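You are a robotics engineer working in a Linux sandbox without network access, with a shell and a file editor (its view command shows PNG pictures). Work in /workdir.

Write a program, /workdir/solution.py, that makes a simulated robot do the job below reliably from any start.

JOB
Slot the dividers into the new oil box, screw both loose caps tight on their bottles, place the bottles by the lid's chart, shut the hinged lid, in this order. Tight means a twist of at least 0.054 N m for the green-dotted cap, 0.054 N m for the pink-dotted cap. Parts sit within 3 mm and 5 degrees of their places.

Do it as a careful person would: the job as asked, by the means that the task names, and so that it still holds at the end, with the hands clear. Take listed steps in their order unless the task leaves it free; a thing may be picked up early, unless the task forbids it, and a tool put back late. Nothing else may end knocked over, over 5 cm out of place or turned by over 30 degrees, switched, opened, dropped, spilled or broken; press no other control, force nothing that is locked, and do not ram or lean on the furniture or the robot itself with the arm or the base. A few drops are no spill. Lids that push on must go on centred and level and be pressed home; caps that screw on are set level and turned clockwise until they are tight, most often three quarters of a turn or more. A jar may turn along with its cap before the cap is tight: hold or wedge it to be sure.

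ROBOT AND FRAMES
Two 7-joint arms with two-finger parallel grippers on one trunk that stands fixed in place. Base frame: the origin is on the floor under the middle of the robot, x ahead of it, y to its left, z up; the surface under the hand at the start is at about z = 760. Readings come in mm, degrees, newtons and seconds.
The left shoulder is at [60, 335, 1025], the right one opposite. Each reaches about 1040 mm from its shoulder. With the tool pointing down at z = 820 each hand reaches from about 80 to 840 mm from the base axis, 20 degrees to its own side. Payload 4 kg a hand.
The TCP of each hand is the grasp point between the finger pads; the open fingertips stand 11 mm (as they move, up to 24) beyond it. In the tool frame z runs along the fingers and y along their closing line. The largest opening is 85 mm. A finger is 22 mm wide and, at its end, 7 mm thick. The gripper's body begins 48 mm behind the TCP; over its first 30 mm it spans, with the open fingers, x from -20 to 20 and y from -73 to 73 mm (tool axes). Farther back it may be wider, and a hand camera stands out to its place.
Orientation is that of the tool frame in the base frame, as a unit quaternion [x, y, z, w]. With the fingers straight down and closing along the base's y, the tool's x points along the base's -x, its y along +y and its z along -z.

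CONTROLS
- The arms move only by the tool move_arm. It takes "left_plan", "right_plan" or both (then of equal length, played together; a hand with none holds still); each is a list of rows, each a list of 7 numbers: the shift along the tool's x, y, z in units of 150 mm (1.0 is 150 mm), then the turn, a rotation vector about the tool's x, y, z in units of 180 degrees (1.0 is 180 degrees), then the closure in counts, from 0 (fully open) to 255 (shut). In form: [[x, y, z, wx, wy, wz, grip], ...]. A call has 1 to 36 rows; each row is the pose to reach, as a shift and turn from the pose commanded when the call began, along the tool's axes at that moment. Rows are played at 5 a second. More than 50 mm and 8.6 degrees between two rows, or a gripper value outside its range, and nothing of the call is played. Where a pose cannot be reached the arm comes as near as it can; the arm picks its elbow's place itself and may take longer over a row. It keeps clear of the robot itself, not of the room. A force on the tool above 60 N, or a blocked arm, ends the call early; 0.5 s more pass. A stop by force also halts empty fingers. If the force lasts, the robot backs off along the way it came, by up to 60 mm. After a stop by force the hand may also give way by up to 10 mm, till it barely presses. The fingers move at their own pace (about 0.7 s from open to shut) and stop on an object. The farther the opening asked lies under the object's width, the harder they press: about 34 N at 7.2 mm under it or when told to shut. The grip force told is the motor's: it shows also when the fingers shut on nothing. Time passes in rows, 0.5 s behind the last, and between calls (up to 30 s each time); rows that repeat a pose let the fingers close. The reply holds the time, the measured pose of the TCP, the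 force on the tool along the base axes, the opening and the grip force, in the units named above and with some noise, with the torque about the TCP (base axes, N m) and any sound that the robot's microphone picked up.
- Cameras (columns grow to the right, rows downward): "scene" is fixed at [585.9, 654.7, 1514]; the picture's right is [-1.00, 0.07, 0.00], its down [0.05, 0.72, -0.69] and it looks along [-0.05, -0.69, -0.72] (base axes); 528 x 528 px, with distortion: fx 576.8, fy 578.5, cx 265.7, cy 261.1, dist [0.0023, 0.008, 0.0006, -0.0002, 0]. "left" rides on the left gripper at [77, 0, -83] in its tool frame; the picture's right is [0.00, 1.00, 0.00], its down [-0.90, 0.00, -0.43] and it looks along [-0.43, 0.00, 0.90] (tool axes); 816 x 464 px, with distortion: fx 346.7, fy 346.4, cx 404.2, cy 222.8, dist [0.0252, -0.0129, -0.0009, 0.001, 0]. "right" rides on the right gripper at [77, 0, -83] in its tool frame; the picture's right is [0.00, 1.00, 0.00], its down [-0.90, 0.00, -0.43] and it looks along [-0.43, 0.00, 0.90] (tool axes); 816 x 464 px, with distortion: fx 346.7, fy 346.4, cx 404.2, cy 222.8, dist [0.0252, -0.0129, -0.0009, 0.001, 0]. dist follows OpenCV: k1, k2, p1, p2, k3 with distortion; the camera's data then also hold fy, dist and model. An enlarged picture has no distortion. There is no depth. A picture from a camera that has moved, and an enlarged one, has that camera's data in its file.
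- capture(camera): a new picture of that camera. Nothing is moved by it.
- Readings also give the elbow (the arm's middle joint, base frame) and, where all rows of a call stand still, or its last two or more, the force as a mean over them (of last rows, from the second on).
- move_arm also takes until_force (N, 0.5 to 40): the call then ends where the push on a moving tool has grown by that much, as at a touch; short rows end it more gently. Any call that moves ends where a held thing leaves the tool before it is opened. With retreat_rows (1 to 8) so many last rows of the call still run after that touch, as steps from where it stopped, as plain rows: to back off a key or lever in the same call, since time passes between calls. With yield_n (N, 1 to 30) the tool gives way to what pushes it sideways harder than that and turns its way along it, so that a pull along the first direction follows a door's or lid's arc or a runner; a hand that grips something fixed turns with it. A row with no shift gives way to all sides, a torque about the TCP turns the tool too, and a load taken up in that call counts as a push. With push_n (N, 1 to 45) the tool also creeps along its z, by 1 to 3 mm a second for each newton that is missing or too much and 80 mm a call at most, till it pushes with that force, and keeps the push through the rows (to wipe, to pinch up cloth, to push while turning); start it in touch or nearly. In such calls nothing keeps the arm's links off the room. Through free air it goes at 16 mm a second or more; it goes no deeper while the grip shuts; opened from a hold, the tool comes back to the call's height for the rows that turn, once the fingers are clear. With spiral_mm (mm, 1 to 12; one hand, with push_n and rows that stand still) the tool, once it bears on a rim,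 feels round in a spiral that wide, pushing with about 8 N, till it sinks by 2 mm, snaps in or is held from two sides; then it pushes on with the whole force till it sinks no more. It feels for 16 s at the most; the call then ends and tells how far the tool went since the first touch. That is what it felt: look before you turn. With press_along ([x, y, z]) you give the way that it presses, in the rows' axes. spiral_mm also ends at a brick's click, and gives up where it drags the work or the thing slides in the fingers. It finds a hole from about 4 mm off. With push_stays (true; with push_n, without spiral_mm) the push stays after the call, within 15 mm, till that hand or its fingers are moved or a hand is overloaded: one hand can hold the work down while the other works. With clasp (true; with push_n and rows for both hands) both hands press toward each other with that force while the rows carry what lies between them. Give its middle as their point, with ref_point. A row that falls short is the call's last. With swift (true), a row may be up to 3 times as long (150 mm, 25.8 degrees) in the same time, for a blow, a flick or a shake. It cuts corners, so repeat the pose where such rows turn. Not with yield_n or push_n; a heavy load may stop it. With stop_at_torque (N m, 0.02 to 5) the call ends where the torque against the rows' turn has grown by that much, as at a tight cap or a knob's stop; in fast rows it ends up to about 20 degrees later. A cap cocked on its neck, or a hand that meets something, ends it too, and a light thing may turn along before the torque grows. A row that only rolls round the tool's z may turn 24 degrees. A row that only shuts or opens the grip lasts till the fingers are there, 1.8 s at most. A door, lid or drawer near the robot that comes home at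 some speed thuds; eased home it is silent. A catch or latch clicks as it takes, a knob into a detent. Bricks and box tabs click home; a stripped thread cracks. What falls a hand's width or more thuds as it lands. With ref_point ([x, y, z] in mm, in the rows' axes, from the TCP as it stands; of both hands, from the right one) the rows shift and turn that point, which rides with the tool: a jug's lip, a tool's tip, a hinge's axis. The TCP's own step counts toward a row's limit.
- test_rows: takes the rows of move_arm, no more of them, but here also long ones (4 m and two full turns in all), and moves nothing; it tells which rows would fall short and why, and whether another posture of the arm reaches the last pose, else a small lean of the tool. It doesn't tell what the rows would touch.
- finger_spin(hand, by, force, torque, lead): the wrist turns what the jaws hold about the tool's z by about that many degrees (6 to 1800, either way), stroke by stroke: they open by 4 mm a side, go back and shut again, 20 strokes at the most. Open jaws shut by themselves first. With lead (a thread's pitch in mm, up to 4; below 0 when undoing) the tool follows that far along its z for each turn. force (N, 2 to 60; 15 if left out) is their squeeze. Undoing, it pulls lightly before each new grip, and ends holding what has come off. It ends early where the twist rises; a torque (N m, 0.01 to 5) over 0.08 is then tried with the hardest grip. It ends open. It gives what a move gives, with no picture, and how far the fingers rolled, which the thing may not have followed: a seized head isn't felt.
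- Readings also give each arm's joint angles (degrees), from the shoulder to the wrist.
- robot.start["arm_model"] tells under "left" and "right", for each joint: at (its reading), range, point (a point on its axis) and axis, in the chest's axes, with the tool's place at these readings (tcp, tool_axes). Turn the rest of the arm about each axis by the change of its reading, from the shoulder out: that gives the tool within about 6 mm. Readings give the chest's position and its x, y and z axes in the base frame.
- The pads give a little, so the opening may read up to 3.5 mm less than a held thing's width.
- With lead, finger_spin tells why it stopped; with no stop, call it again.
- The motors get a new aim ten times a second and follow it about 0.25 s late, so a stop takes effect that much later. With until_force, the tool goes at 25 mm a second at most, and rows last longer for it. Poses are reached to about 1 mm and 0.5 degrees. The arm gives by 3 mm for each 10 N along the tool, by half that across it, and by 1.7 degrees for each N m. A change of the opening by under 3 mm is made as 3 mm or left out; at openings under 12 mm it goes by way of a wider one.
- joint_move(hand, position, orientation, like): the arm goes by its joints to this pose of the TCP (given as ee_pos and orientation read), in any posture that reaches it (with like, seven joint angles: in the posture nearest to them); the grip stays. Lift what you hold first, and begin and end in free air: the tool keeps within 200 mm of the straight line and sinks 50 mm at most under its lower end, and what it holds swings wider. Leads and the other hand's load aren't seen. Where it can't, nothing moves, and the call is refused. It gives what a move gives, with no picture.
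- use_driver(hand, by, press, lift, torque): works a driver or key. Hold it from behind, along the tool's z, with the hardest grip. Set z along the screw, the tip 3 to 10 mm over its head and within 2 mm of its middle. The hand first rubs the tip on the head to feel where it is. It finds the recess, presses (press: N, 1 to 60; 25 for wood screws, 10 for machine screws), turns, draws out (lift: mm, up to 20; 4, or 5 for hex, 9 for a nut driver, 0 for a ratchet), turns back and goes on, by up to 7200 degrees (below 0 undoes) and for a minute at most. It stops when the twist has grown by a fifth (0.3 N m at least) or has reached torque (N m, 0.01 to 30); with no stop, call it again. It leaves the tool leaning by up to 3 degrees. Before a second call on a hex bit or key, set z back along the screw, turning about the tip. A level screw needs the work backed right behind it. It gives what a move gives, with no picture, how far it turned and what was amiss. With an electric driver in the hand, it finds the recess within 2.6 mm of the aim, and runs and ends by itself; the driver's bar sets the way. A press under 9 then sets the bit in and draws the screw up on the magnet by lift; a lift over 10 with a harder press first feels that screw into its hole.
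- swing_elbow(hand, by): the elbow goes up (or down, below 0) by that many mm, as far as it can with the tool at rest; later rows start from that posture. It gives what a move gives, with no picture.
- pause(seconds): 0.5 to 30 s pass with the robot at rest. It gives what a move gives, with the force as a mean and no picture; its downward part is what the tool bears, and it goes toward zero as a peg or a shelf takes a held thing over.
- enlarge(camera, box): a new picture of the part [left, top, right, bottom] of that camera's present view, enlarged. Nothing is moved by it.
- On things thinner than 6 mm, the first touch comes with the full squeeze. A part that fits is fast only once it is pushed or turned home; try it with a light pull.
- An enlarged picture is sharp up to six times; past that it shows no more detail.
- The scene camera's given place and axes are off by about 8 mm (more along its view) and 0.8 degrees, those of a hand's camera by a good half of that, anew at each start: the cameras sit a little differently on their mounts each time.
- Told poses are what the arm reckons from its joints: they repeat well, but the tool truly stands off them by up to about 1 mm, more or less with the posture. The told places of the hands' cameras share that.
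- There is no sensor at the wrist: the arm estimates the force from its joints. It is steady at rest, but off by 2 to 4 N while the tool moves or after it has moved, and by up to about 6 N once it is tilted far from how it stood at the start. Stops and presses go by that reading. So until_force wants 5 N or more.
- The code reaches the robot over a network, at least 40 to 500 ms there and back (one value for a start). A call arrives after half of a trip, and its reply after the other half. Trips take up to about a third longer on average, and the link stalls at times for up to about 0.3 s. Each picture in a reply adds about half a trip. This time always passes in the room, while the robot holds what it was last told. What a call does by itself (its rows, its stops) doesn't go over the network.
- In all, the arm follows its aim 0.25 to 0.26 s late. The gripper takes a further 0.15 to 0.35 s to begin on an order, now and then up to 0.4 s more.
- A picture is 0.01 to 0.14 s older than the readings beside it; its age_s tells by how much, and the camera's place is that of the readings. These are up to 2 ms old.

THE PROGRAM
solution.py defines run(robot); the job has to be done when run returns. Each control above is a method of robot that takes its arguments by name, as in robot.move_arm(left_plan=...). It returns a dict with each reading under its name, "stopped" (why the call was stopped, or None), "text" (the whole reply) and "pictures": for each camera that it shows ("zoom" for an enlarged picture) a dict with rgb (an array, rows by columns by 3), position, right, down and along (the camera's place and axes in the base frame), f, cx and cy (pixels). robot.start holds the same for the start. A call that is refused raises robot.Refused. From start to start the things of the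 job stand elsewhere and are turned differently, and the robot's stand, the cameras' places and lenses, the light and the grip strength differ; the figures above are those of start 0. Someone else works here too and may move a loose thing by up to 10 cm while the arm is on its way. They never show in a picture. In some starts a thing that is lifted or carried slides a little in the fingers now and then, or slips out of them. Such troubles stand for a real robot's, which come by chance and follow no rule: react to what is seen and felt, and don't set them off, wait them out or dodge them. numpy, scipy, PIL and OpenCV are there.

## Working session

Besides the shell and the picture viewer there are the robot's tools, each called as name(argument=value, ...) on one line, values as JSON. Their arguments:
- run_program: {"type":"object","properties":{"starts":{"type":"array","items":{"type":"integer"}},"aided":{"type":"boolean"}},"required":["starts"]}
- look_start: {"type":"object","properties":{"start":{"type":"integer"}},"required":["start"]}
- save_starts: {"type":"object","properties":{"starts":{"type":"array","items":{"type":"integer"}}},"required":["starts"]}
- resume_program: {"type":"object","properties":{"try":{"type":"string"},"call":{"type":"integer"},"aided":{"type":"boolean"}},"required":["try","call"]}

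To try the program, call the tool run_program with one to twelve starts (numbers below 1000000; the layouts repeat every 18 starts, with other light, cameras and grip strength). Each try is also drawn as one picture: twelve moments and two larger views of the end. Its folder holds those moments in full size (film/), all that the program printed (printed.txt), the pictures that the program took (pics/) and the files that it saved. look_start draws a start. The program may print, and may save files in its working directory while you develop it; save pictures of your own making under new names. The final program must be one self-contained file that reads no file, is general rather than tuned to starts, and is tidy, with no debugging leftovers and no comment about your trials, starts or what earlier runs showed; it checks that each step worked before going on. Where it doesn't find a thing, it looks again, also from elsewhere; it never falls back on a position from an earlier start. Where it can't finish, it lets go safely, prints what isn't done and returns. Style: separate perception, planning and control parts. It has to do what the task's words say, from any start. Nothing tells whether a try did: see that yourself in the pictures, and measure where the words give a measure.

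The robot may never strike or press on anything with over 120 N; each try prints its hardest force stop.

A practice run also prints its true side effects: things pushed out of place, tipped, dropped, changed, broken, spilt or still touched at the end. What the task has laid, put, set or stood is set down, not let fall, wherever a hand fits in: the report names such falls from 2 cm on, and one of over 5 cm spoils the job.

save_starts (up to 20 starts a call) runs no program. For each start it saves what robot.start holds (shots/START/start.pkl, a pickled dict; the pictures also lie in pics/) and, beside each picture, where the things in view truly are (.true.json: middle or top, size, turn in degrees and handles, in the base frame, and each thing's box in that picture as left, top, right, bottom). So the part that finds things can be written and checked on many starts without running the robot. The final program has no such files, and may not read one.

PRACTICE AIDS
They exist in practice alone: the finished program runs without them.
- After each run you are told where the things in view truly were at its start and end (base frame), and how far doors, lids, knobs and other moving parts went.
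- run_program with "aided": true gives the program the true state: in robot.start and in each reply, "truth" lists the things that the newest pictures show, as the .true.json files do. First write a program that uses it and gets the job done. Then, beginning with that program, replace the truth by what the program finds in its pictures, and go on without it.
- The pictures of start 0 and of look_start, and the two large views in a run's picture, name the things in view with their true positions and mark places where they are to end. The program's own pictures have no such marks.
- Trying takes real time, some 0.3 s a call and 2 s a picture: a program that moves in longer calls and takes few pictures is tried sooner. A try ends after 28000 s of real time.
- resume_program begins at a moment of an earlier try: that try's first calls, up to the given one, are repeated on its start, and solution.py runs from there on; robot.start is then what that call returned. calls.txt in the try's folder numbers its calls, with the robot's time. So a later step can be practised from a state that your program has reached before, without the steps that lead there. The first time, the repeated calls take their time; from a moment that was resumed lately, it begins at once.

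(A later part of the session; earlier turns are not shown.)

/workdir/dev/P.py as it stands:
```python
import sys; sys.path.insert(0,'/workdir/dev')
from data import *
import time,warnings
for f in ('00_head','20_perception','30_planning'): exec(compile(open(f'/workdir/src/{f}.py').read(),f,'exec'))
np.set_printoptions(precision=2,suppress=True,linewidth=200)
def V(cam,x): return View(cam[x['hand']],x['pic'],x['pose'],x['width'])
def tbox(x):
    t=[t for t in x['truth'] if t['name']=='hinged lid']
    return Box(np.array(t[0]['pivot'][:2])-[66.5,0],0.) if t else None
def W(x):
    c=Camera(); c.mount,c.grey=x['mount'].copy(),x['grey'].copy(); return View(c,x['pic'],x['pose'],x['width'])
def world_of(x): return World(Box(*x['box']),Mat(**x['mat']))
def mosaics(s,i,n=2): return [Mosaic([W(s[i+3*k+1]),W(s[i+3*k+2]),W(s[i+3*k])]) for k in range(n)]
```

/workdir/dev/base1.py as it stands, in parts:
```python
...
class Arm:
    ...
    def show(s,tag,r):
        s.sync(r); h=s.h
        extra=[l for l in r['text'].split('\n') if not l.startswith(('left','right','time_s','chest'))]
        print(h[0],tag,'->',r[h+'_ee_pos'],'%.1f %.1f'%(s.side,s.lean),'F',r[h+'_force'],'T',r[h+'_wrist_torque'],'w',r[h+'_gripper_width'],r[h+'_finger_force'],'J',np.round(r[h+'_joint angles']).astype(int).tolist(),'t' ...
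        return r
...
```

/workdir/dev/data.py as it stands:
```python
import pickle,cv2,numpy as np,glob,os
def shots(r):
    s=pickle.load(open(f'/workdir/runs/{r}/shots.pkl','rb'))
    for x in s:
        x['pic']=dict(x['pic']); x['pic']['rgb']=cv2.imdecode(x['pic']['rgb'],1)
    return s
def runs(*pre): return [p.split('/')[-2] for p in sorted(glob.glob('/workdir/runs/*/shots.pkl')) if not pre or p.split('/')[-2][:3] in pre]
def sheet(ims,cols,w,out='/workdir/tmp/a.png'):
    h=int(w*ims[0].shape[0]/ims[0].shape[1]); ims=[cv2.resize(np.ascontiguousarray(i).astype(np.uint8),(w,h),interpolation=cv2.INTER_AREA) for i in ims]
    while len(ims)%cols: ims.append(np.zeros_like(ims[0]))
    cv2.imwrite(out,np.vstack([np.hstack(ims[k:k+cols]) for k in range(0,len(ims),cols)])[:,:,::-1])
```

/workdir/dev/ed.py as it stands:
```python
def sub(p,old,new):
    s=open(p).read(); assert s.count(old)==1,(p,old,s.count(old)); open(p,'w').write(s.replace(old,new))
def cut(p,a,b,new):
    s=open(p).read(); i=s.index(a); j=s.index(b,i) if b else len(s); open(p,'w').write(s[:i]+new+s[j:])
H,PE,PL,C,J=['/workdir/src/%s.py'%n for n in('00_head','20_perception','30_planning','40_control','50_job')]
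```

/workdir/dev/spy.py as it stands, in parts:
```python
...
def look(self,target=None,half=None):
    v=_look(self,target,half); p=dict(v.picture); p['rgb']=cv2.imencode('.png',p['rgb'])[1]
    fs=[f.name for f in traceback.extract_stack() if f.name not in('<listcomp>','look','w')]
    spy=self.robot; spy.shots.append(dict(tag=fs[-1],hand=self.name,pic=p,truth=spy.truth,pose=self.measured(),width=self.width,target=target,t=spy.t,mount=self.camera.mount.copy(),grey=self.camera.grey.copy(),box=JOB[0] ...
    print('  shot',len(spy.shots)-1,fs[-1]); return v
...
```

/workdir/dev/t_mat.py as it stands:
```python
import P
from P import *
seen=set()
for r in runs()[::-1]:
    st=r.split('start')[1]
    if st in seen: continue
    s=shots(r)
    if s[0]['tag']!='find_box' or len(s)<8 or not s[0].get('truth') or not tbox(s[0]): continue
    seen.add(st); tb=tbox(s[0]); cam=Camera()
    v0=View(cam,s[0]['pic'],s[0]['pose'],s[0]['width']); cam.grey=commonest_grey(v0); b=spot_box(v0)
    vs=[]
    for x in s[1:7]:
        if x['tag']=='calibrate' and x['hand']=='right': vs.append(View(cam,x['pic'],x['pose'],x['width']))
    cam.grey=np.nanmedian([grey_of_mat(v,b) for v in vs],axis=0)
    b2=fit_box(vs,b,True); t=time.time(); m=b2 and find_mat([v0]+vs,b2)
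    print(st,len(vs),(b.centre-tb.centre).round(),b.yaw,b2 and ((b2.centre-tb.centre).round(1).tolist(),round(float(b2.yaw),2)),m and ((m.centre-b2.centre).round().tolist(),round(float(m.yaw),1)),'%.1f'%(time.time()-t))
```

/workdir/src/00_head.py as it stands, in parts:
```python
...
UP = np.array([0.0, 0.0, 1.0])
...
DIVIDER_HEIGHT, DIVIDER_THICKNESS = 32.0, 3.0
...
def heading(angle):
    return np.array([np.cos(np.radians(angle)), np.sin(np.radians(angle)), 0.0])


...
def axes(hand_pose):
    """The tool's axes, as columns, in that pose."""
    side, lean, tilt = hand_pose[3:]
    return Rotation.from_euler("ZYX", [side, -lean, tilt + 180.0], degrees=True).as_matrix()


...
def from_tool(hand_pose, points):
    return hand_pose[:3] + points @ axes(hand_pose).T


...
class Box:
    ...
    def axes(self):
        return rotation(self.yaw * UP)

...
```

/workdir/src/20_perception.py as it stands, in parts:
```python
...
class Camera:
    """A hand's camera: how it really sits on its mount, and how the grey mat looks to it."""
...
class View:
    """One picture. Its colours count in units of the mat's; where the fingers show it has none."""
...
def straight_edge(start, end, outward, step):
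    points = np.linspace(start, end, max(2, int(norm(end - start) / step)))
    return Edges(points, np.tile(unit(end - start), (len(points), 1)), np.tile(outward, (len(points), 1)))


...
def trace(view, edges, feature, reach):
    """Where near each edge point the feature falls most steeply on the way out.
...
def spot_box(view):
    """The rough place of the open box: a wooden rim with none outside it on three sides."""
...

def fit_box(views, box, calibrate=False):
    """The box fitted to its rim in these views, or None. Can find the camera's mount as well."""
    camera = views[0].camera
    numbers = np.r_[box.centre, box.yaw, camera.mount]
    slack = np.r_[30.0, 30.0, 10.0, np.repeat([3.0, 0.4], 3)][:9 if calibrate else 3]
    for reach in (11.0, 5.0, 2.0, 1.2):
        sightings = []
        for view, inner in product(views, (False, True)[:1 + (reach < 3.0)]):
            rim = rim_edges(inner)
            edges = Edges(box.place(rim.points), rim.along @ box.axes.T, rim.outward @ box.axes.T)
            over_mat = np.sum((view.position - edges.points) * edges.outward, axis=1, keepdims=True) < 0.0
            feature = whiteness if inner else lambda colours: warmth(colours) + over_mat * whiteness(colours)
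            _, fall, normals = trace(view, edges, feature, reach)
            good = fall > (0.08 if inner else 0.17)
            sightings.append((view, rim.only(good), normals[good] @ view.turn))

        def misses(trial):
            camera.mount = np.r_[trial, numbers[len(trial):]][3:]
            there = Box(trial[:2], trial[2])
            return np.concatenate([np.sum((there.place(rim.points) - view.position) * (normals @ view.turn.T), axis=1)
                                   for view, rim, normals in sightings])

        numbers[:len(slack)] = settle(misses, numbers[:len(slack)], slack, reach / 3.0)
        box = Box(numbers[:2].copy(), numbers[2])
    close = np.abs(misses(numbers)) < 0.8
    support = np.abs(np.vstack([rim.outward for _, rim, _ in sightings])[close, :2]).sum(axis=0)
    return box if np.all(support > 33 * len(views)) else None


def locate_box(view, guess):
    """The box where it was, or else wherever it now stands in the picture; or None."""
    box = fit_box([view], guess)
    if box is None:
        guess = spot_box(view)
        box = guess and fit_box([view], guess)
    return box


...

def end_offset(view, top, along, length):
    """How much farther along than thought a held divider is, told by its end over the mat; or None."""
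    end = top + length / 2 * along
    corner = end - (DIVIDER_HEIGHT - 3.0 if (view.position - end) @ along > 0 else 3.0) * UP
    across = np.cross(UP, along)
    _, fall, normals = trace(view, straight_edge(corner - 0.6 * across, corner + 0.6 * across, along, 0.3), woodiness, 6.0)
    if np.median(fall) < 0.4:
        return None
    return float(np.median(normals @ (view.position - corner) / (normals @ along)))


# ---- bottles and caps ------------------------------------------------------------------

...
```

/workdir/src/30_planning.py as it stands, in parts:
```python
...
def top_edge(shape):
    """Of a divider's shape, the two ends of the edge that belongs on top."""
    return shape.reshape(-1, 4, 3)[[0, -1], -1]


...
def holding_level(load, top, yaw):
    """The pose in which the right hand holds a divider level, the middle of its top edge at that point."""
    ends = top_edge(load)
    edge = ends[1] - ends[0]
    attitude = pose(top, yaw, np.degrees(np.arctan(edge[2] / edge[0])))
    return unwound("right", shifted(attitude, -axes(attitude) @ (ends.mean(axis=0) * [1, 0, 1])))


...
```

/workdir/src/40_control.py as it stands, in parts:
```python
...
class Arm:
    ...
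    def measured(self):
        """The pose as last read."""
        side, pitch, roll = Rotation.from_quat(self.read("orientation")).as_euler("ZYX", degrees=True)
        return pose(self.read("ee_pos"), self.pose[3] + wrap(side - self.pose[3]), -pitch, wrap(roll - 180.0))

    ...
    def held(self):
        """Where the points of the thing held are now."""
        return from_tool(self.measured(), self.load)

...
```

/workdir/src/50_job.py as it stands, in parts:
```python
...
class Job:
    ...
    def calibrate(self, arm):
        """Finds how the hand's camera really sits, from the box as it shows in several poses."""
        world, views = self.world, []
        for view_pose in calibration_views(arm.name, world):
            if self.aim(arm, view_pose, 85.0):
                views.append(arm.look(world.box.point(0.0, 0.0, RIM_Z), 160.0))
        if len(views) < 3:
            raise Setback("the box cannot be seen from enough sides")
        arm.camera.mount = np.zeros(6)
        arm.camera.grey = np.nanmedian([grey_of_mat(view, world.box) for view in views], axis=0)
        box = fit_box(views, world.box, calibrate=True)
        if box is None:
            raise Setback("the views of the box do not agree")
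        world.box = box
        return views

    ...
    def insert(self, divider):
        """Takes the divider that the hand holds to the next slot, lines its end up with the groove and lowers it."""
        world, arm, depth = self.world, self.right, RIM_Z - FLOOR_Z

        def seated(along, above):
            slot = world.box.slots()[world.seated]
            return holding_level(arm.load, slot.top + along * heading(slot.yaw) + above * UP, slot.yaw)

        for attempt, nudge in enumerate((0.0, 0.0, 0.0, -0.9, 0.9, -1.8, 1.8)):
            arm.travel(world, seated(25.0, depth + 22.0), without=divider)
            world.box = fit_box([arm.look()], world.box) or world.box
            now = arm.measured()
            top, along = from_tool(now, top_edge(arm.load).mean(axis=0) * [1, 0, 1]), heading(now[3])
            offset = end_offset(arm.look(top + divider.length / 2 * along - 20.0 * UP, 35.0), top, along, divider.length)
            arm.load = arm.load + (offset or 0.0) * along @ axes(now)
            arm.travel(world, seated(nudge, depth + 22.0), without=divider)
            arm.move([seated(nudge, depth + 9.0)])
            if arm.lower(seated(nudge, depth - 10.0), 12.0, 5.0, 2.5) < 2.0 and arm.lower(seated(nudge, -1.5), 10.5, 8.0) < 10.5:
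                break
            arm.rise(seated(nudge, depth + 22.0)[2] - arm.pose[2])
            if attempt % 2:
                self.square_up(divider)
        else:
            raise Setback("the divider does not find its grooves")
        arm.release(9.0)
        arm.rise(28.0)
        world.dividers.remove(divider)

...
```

```bash
cd /workdir/dev; cat > /tmp/v.py <<'E'
from P import *
s=shots('032_start509'); tb=tbox(s[0]); print(tb)
for d in ((0,0),(3.5,-6),(-12.5,-6),(12,8),(-8,12)):
    cam=Camera(); cam.grey=s[8+6]['grey']; cam.grey=[x for x in s if x['tag']=='survey_dividers'][0]['grey']
    vs=[View(cam,x['pic'],x['pose'],x['width']) for x in s[1:7]]
    b=fit_box(vs,Box(tb.centre+d,0.),True); print(d,b and (b.centre-tb.centre,round(b.yaw,2)),cam.mount, b and np.array([[*(e.centre-b.centre),e.yaw] for e in [fit_box([v],b) for v in vs] if e]).round(1).tolist())
print([ (x['pose'].round(),x['target'] is None) for x in s[1:7]])
sheet([x['pic']['rgb'] for x in s[1:7]],3,480)
E
PYTHONPATH=.:$PYTHONPATH python /tmp/v.py
```

```text
Box(centre=array([640.5,  30. ]), yaw=0.0)
(0, 0) (array([0.64, 0.25]), np.float64(0.03)) [ 0.79  4.96  1.9  -0.34 -0.12  0.26] [[-0.1, -0.3, 0.0], [-0.2, 1.3, 0.0], [0.4, -0.1, -0.0], [0.0, 1.0, 0.0], [0.1, 0.3, -0.0], [-0.0, -0.0, 0.1]]
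(3.5, -6) (array([0.64, 0.25]), np.float64(0.03)) [ 0.79  4.96  1.9  -0.34 -0.12  0.26] [[-0.1, -0.3, 0.0], [-0.2, 1.3, 0.0], [0.4, -0.1, -0.0], [0.0, 1.0, 0.0], [0.1, 0.3, -0.0], [-0.0, -0.0, 0.1]]
(-12.5, -6) (array([0.64, 0.25]), np.float64(0.03)) [ 0.79  4.95  1.9  -0.34 -0.12  0.26] [[-0.1, -0.3, 0.0], [-0.2, 1.3, 0.0], [0.4, -0.1, -0.0], [0.0, 1.0, 0.0], [0.1, 0.3, -0.0], [-0.0, -0.0, 0.1]]
(12, 8) (array([0.64, 0.25]), np.float64(0.03)) [ 0.79  4.96  1.9  -0.34 -0.12  0.26] [[-0.1, -0.3, 0.0], [-0.2, 1.3, 0.0], [0.4, -0.1, -0.0], [0.0, 1.0, 0.0], [0.1, 0.3, -0.0], [-0.0, -0.0, 0.1]]
(-8, 12) (array([0.64, 0.25]), np.float64(0.03)) [ 0.79  4.96  1.9  -0.34 -0.12  0.26] [[-0.1, -0.3, 0.0], [-0.2, 1.3, 0.0], [0.4, -0.1, -0.0], [0.0, 1.0, 0.0], [0.1, 0.3, -0.0], [-0.0, -0.0, 0.1]]
[(array([576., -60., 974., 172.,   0.,  -0.]), False), (array([583., 105., 969., 172.,  -5.,  -5.]), False), (array([627.,   7., 910.,  83.,  15.,   0.]), False), (array([ 618.,   66., 1036.,   -8.,   21.,    6.]), False), (array([556.,  17., 929., -98.,   0.,   0.]), False), (array([654., -24., 915., -97., -14.,  19.]), False)]
```

View /workdir/tmp/a.png

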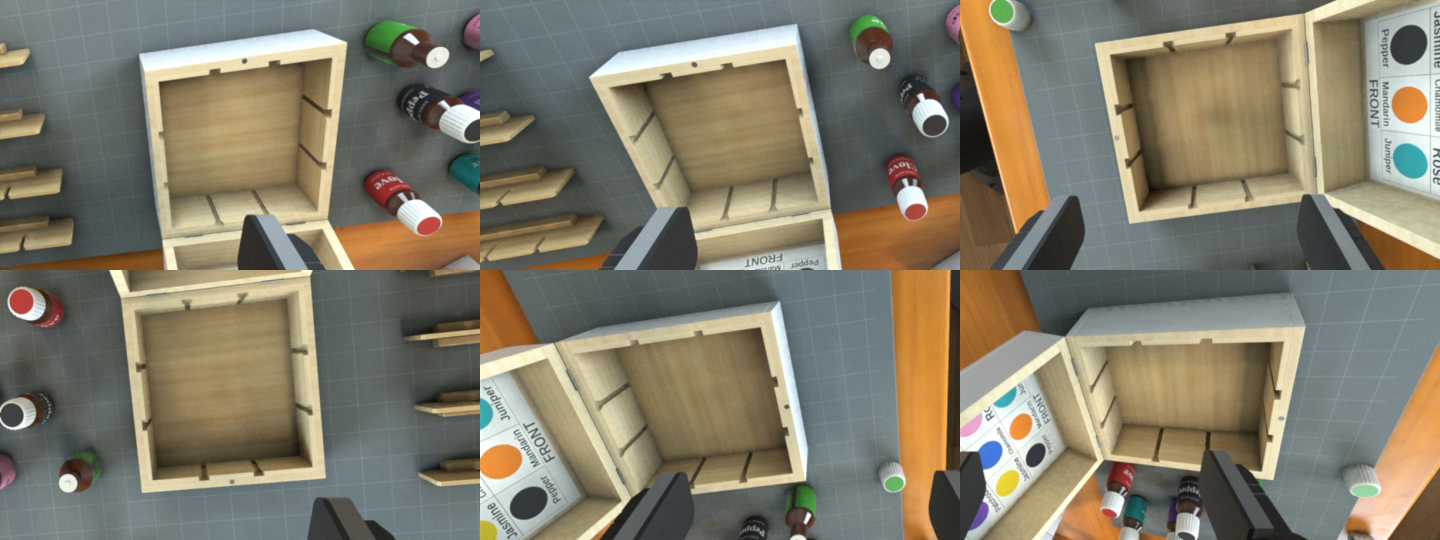

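```bash
cd /workdir/dev; cat > /tmp/v.py <<'E'
from P import *
ims=[]
for r,ks in (('032_start509',(0,1,2)),('032_start198',(1,5)),('032_start505',(7,))):
    s=[x for x in shots(r) if x['tag']=='insert']
    for k in ks:
        x=s[k if k%2 or k==0 else 2*k+17]; ims.append(x['pic']['rgb']); print(r,x['pose'].round(),x['mount'])
sheet(ims,3,480)
E
PYTHONPATH=.:$PYTHONPATH python /tmp/v.py
```

```text
032_start509 [613.  48. 879. 180. -10.  -0.] [ 0.79  4.95  1.9  -0.34 -0.12  0.26]
032_start509 [613.  48. 879. 180. -10.  -0.] [ 0.79  4.95  1.9  -0.34 -0.12  0.26]
032_start509 [621.   6. 878. -90.   0.  -0.] [ 0.79  4.95  1.9  -0.34 -0.12  0.26]
032_start198 [565.  -1. 877. 180.   0.   0.] [ 2.34 -2.13 -3.12 -0.31  0.38 -0.11]
032_start198 [610. -45. 877. -90.   0.  -0.] [ 2.34 -2.13 -3.12 -0.31  0.38 -0.11]
032_start505 [462. -90. 878. 180.   0.  -0.] [-3.11 -3.49  0.57 -0.35 -0.09  0.32]
```

View /workdir/tmp/a.png

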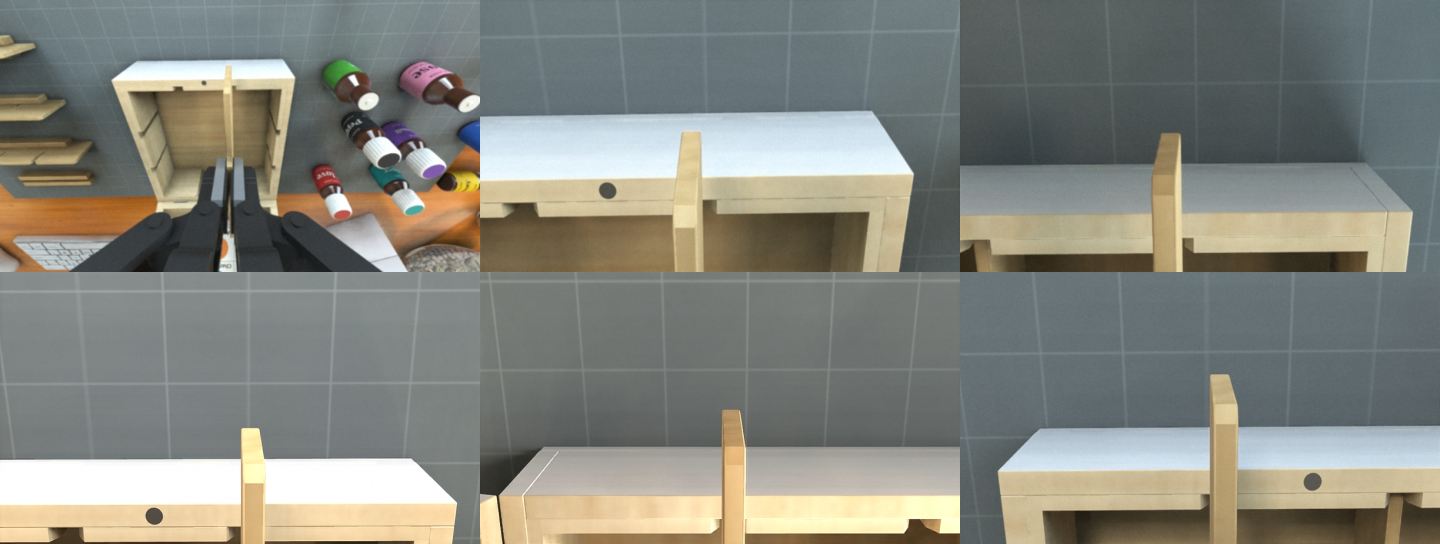

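```bash
cd /workdir/dev; cat > t_end.py <<'E'
from P import *
def across_off(view,end,along):
    across=np.cross(UP,along); away=-np.sign((view.position-end)@across)*across
    low=end-(DIVIDER_HEIGHT-4.0)*UP+DIVIDER_THICKNESS/2*away
    _,fall,normals=trace(view,straight_edge(low,low+8*UP,away,1.0),woodiness,2.5)
    return float(np.median(normals@(view.position-low)/(normals@across))),np.median(fall)
out=[]
for r in runs(*sys.argv[1:]):
    s=shots(r); k=0
    for i,x in enumerate(s):
        if x['tag']!='insert': k=0; continue
        if x['target'] is None: continue
        v=W(x); along=heading(x['pose'][3]); end=x['target']+20*UP
        a=end_offset(v,end-60*along,along,120.); c,f=across_off(v,end+(a or 0)*along,along)
        ok=i+1>=len(s) or s[i+1]['tag']!='insert'
        b=Box(*x['box']); tb=tbox(x) if x.get('truth') else None
        be=(b.centre-tb.centre) if tb else np.zeros(2)
        out.append((r,k,ok,a if a is not None else np.nan,c,f,be@along[:2],be@np.cross(UP,along)[:2],x['pose'][3])); k+=1
pickle.dump(out,open('/tmp/end.pkl','wb'))
A=np.array([o[1:] for o in out if o[1]<3],float)
print(len(A),'success',A[:,1].mean(),'low fall',(A[:,4]<.4).mean())
for name,col in (('across',A[:,3]),('|across|',np.abs(A[:,3])),('box along',A[:,5]),('box across',A[:,6])):
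    q=np.nanpercentile(col,np.linspace(0,100,9)); print(name,[('%.1f..%.1f'%(a,b),round(A[(col>=a)&(col<=b),1].mean(),2)) for a,b in zip(q,q[1:])])
print('corr',np.corrcoef(A[:,3],A[:,6])[0,1])
for o in out:
    if not o[2] and o[1]<3: print(o[0][:3],o[0][9:],o[1],np.round(o[3:],1))
E
python t_end.py 021 026 027 028 029 030 031 032 2>&1 | sed 's/np.float64//g' | head -90
```

```text
225 success 0.9155555555555556 low fall 0.0
across [('-1.0..-0.3', (0.79)), ('-0.3..-0.2', (0.97)), ('-0.2..-0.1', (0.9)), ('-0.1..-0.0', (0.97)), ('-0.0..0.1', (0.93)), ('0.1..0.2', (0.9)), ('0.2..0.4', (0.97)), ('0.4..2.1', (0.93))]
|across| [('0.0..0.1', (0.97)), ('0.1..0.1', (0.93)), ('0.1..0.1', (0.83)), ('0.1..0.2', (0.97)), ('0.2..0.3', (1.0)), ('0.3..0.4', (0.93)), ('0.4..0.5', (0.93)), ('0.5..2.1', (0.79))]
box along [('-1.7..-0.7', (0.97)), ('-0.7..-0.4', (0.97)), ('-0.4..-0.2', (0.79)), ('-0.2..-0.0', (0.93)), ('-0.0..0.2', (0.86)), ('0.2..0.3', (0.9)), ('0.3..0.6', (1.0)), ('0.6..7.3', (0.9))]
box across [('-1.7..-0.7', (0.86)), ('-0.7..-0.3', (0.86)), ('-0.3..-0.1', (0.97)), ('-0.1..0.1', (0.9)), ('0.1..0.2', (0.93)), ('0.2..0.5', (0.86)), ('0.5..0.8', (0.93)), ('0.8..1.9', (1.0))]
corr 0.5908617648074482
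021 300 0 [  0.1  -0.3   1.   -0.1  -0.1 -90.3]
026 381 0 [ -0.    0.1   1.    0.1   0.  -90. ]
028 410 0 [ -1.   -0.1   1.   -0.4   0.5 179.6]
028 412 0 [ -0.3  -0.6   1.   -0.4  -0.3 -90.2]
029 404 0 [ -1.1   0.    1.    0.1  -1.  180. ]
029 413 0 [ -0.4  -0.1   1.    0.2   0.1 -90.3]
031 198 0 [  1.    0.4   1.    0.6   0.5 180. ]
031 198 1 [ -0.4   0.9   1.    0.3   0.4 180. ]
031 416 0 [  0.7   0.1   1.   -0.8  -0.5 179.8]
031 416 1 [ -0.7   1.1   1.    0.3  -0.3 179.8]
032 504 0 [ -0.4  -0.4   1.   -0.5  -0.2 -90.2]
032 504 1 [ -0.2  -0.4   1.   -0.2  -0.3 -90.2]
032 505 0 [ -1.4  -0.1   1.   -0.4   0.2 180. ]
032 505 1 [ -0.2  -0.1   1.    0.    0.3 179.9]
032 508 0 [ -0.3   0.1   1.    7.3   0.5 179.7]
032 508 1 [  0.3   0.1   1.    7.3   0.5 179.7]
032 509 0 [ -1.7  -0.9   1.   -0.1  -1.3 179.7]
032 509 1 [ -2.3  -0.9   1.   -0.2  -1.6 180.5]
032 509 2 [ -2.1  -1.    1.   -0.3  -1.5 180.1]
```

```bash
cd /workdir; grep -n "fit_box\|^== \|end_offset\|TRUE hinged" runs/032_start508/printed.txt | sed -n 8,36p | cut -c1-120
```

```text
133:=> end_offset -0.52 0.0s
153:== turn_on_edge div122[417.7, -36.1, 770.5]@90.4 r90 div122[539.5, 61.6, 790.0]@179.8 r0
187:== insert div122[417.7, -36.1, 770.5]@90.4 r90
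195:=> fit_box box[532.1, 79.6]@-0.25 0.0s
197:=> end_offset -0.31 0.0s
214:=> fit_box None 0.0s
216:=> end_offset 0.31 0.0s
229:== square_up div122[417.7, -36.1, 770.5]@90.4 r90
248:=> fit_box box[539.6, 79.5]@-0.20 0.0s
250:=> end_offset 0.05 0.0s
284:== insert div113[508.9, -114.9, 785.0]@89.8 r0
289:=> fit_box box[539.7, 79.9]@0.01 0.0s
291:=> end_offset -0.51 0.0s
324:== insert div113[459.4, -114.7, 785.0]@90.0 r0
329:=> fit_box None 0.0s
331:=> end_offset 0.02 0.0s
356:=> fit_box box[539.9, 80.0]@0.06 0.0s
362:=> fit_box box[539.6, 80.2]@0.06 0.0s
370:=> fit_box None 0.0s
376:== screw_on left cap#3[382.0, 278.8, 760.0] open#3[490.1, 259.1, 769.0] [381.99, 278.78, 794.5, 30.0, 0.0, 0.0]
408:== run_down left bottle#3[489.6, 259.3, 769.0]
428:=> fit_box box[539.7, 79.4]@-0.07 0.0s
434:=> fit_box box[539.8, 80.3]@0.07 0.0s
440:== tighten bottle#3[492.2, 255.7, 769.0] [492.2, 255.68, 837.0, -15.0, 0.0, 0.0]
486:=> fit_box box[539.7, 79.7]@0.07 0.0s
492:=> fit_box box[539.7, 80.3]@0.07 0.0s
498:== screw_on left cap#7[379.4, 178.0, 760.0] open#7[496.8, 190.1, 769.0] [379.37, 177.97, 786.5, 0.0, 0.0, 0.0]
530:== run_down left bottle#7[496.8, 189.9, 769.0]
550:=> fit_box box[540.0, 79.6]@0.01 0.0s
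```

```bash
cd /workdir/dev; cat > t_fb3.py <<'E'
from P import *
import P
bad=[]; n=0; errs=[]
for r in runs(*sys.argv[1:]):
    s=shots(r)
    for i,x in enumerate(s):
        if not x.get('truth') or not x.get('box') or not tbox(x): continue
        if (x['tag'] in('insert','look_at_box','survey_items') and x['target'] is None) or x['tag']=='off_centre':
            tb=tbox(x); n+=1; b=fit_box([W(x)],Box(tb.centre+[.5,-.5],0.1))
            e=None if b is None else np.r_[b.centre-tb.centre,b.yaw]
            if b is None or np.abs(e[:2]).max()>2.6: bad.append((r,i,x['tag'],e))
            else: errs.append(e)
print(n,len(bad),np.std(errs,axis=0),Counter((b[2],b[3] is None) for b in bad))
print(Counter(b[0] for b in bad if b[3] is None))
for b in bad:
    if b[3] is not None: print(b)
pickle.dump(bad,open('/tmp/bad.pkl','wb'))
E
python t_fb3.py 026 027 028 029 030 031 032; cat > /tmp/v.py <<'E'
from P import *
bad=pickle.load(open('/tmp/bad.pkl','rb')); ims=[]; c=Counter()
for r,i,tag,e in bad[::-1]:
    if c[r,tag]<1+(e is not None) and len(ims)<9: c[r,tag]+=1; ims.append(shots(r)[i]['pic']['rgb']); print(r,i,tag,e)
sheet(ims,3,520)
E
PYTHONPATH=.:$PYTHONPATH python /tmp/v.py
```

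```text
2307 36 [0.74 0.91 0.19] Counter({('survey_items', False): 26, ('survey_items', True): 6, ('insert', True): 2, ('look_at_box', False): 1, ('insert', False): 1})
Counter({'031_start421': 5, '032_start508': 3})
('027_start406', 107, 'survey_items', array([ 0.43,  2.64, -0.4 ]))
('027_start406', 127, 'survey_items', array([ 0.07,  3.17, -0.43]))
('027_start406', 141, 'survey_items', array([ 0.13,  3.42, -0.44]))
('027_start406', 155, 'survey_items', array([ 0.24,  2.85, -0.43]))
('027_start406', 169, 'survey_items', array([-0.04,  3.61, -0.38]))
('027_start406', 183, 'survey_items', array([ 0.15,  3.31, -0.39]))
('027_start406', 197, 'survey_items', array([ 0.11,  3.44, -0.42]))
('027_start406', 211, 'survey_items', array([ 0.14,  3.63, -0.42]))
('027_start406', 225, 'survey_items', array([ 0.1 ,  3.18, -0.47]))
('027_start406', 239, 'survey_items', array([ 0.  ,  3.01, -0.42]))
('027_start406', 253, 'survey_items', array([ 0.28,  3.4 , -0.48]))
('027_start406', 267, 'survey_items', array([ 0.05,  2.83, -0.42]))
('029_start404', 97, 'survey_items', array([-0.44, -2.61,  0.08]))
('029_start404', 104, 'survey_items', array([-0.54, -2.66,  0.11]))
('029_start404', 111, 'survey_items', array([-0.67, -2.64,  0.02]))
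('029_start404', 118, 'survey_items', array([-0.39, -2.61,  0.07]))
('030_start404', 213, 'survey_items', array([ 0.75, -2.92, -0.05]))
('030_start404', 221, 'survey_items', array([ 0.72, -2.75, -0.18]))
('030_start404', 229, 'look_at_box', array([-0.15, -2.65,  0.02]))
('031_start418', 34, 'survey_items', array([-0.67,  2.89, -0.14]))
('031_start418', 59, 'survey_items', array([-0.78,  2.68, -0.18]))
('031_start418', 72, 'survey_items', array([-0.74,  2.61, -0.17]))
('031_start418', 80, 'survey_items', array([-0.59,  2.81, -0.18]))
('031_start418', 151, 'survey_items', array([ 0.1 ,  2.67, -0.18]))
('031_start418', 159, 'survey_items', array([-0.23,  2.68, -0.2 ]))
('032_start508', 33, 'insert', array([-7.35, -0.41, -0.25]))
('032_start509', 54, 'survey_items', array([ 0.78,  2.67, -0.08]))
('032_start509', 79, 'survey_items', array([ 1.4 ,  2.75, -0.09]))
032_start509 79 survey_items [ 1.4   2.75 -0.09]
032_start509 54 survey_items [ 0.78  2.67 -0.08]
032_start508 51 survey_items None
032_start508 43 insert None
032_start508 33 insert [-7.35 -0.41 -0.25]
031_start421 155 survey_items None
031_start418 159 survey_items [-0.23  2.68 -0.2 ]
031_start418 151 survey_items [ 0.1   2.67 -0.18]
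030_start404 229 look_at_box [-0.15 -2.65  0.02]
```

View /workdir/tmp/a.png

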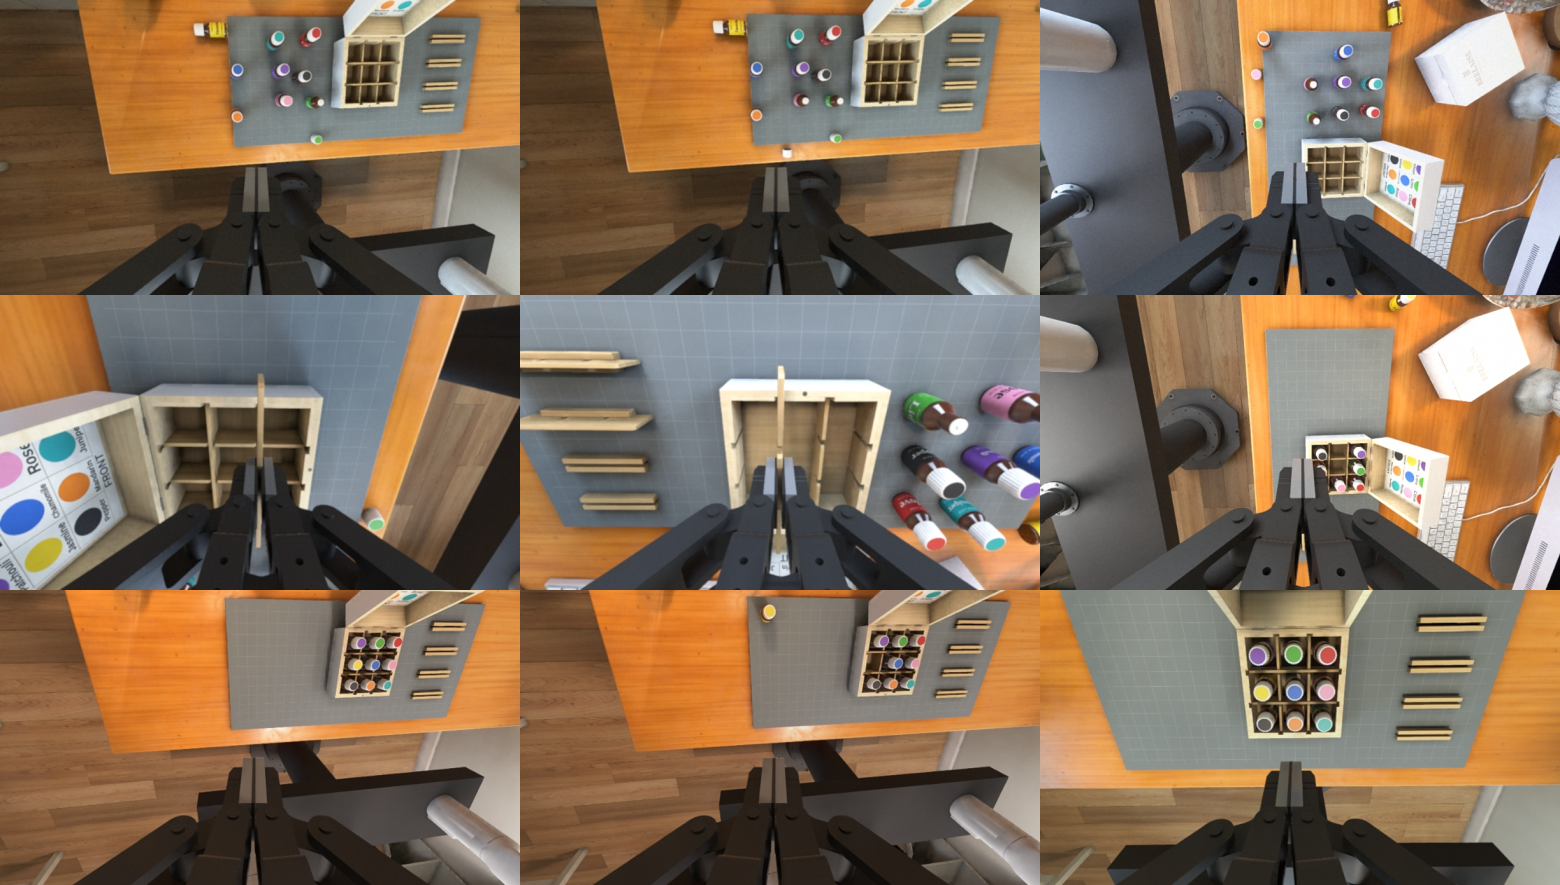

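```bash
cd /workdir/dev; cat > /tmp/e.py <<'E'
from ed import *
sub(PE,'''def fit_box(views, box, calibrate=False):
    """The box fitted to its rim in these views, or None. Can find the camera's mount as well."""
''','''def fit_box(views, box, rough=False, calibrate=False):
    """The box, known well or roughly, fitted to its rim in these views; or None. Can find the camera's mount as well."""
''')
sub(PE,'''    for reach in (11.0, 5.0, 2.0, 1.2):
''','''    for reach in (11.0, 5.0, 2.0, 1.2) if rough else (4.0, 2.0, 1.2):
''')
sub(PE,'''    box = fit_box([view], guess)
    if box is None:
        guess = spot_box(view)
        box = guess and fit_box([view], guess)
''','''    box = fit_box([view], guess) or fit_box([view], guess, rough=True)
    if box is None:
        guess = spot_box(view)
        box = guess and fit_box([view], guess, rough=True)
''')
sub(J,'fit_box(views, world.box, calibrate=True)','fit_box(views, world.box, rough=True, calibrate=True)')
cut(PE,'def end_offset','# ---- bottles and caps','''def edge_offset(view, start, end, outward, reach):
    """The shift that takes a straight edge of wood to where it shows; none if it does not show."""
    _, fall, normals = trace(view, straight_edge(start, end, outward, 0.3), woodiness, reach)
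    return outward * np.median(normals @ (view.position - start) / (normals @ outward)) if np.median(fall) > 0.4 else np.zeros(3)


def end_offset(view, end, along):
    """How far off the end of a held divider is, told by the corner of it that stands out in the picture."""
    across = np.cross(UP, along) * np.sign((end - view.position) @ np.cross(UP, along))
    depth, inward = (DIVIDER_HEIGHT - 3.0, UP) if (view.position - end) @ along > 0 else (3.0, -along)
    corner = end - depth * UP
    shift = edge_offset(view, corner - 0.6 * across, corner + 0.6 * across, along, 6.0)
    flank = corner + shift + DIVIDER_THICKNESS / 2 * across
    return shift + edge_offset(view, flank + inward, flank + 9.0 * inward, across, 2.5)


''')
sub(J,'''            now = arm.measured()
            top, along = from_tool(now, top_edge(arm.load).mean(axis=0) * [1, 0, 1]), heading(now[3])
            offset = end_offset(arm.look(top + divider.length / 2 * along - 20.0 * UP, 35.0), top, along, divider.length)
            arm.load = arm.load + (offset or 0.0) * along @ axes(now)
''','''            now, arm.load = arm.measured(), arm.load * [1, 0, 1]
            end = top_edge(arm.held()).mean(axis=0) + divider.length / 2 * heading(now[3])
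            arm.load = arm.load + end_offset(arm.look(end - 20.0 * UP, 35.0), end, heading(now[3])) @ axes(now)
''')
sub(PL,'-axes(attitude) @ (ends.mean(axis=0) * [1, 0, 1])))','-axes(attitude) @ ends.mean(axis=0)))')
E
PYTHONPATH=.:$PYTHONPATH python /tmp/e.py; sed -i 's/fit_box(vs,b,True)/fit_box(vs,b,True,True)/' t_mat.py
sed -i 's/b=fit_box(\[W(x)\],Box(tb.centre+\[.5,-.5\],0.1))/g=Box(tb.centre+np.random.uniform(-1.7,1.7,2),0.2); b=fit_box([W(x)],g)/; s/>2.6/>3.7/' t_fb3.py; python t_fb3.py 026 027 028 029 030 031 032
cat > /tmp/v.py <<'E'
from P import *
old={(o[0],n):o for n,o in enumerate(pickle.load(open('/tmp/end.pkl','rb')))}
O=[o for o in pickle.load(open('/tmp/end.pkl','rb')) if o[0][:3] in('031','032')]; N=[]
for r in runs('031','032'):
    for x in shots(r):
        if x['tag']=='insert' and x['target'] is not None:
            al=heading(x['pose'][3]); e=end_offset(W(x),x['target']+20*UP,al); N.append((e@al,e@np.cross(UP,al)))
d=np.array(N)-np.array([o[3:5] for o in O]); print(len(N),np.abs(d).max(0),np.std(N,axis=0))
E
PYTHONPATH=.:$PYTHONPATH python /tmp/v.py
```

```text
2307 7 [0.73 0.95 0.19] Counter({('survey_items', True): 6, ('insert', True): 1})
Counter({'031_start421': 5, '032_start508': 2})
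88 [ nan 0.01] [0.82 0.5 ]
```

```bash
cd /workdir && cat build.sh && ./build.sh spy && python -m py_compile solution.py && wc -l src/* solution.py && ls runs | tail -15
```

```text
#!/bin/bash
# ./build.sh        final program;  ./build.sh spy [exp]   with logging
cd /workdir
cat src/00_head.py src/20_perception.py src/30_planning.py src/40_control.py src/50_job.py > solution.py
for f in "$@"; do cat dev/$f.py >> solution.py; done
python -m py_compile solution.py && wc -l solution.py
2481 solution.py
   301 src/00_head.py
   745 src/20_perception.py
   540 src/30_planning.py
   212 src/40_control.py
   585 src/50_job.py
  2481 solution.py
  4864 total
031_start418
031_start420
031_start421
032_start198
032_start500
032_start501
032_start502
032_start503
032_start504
032_start505
032_start506
032_start507
032_start508
032_start509
032_start510
```

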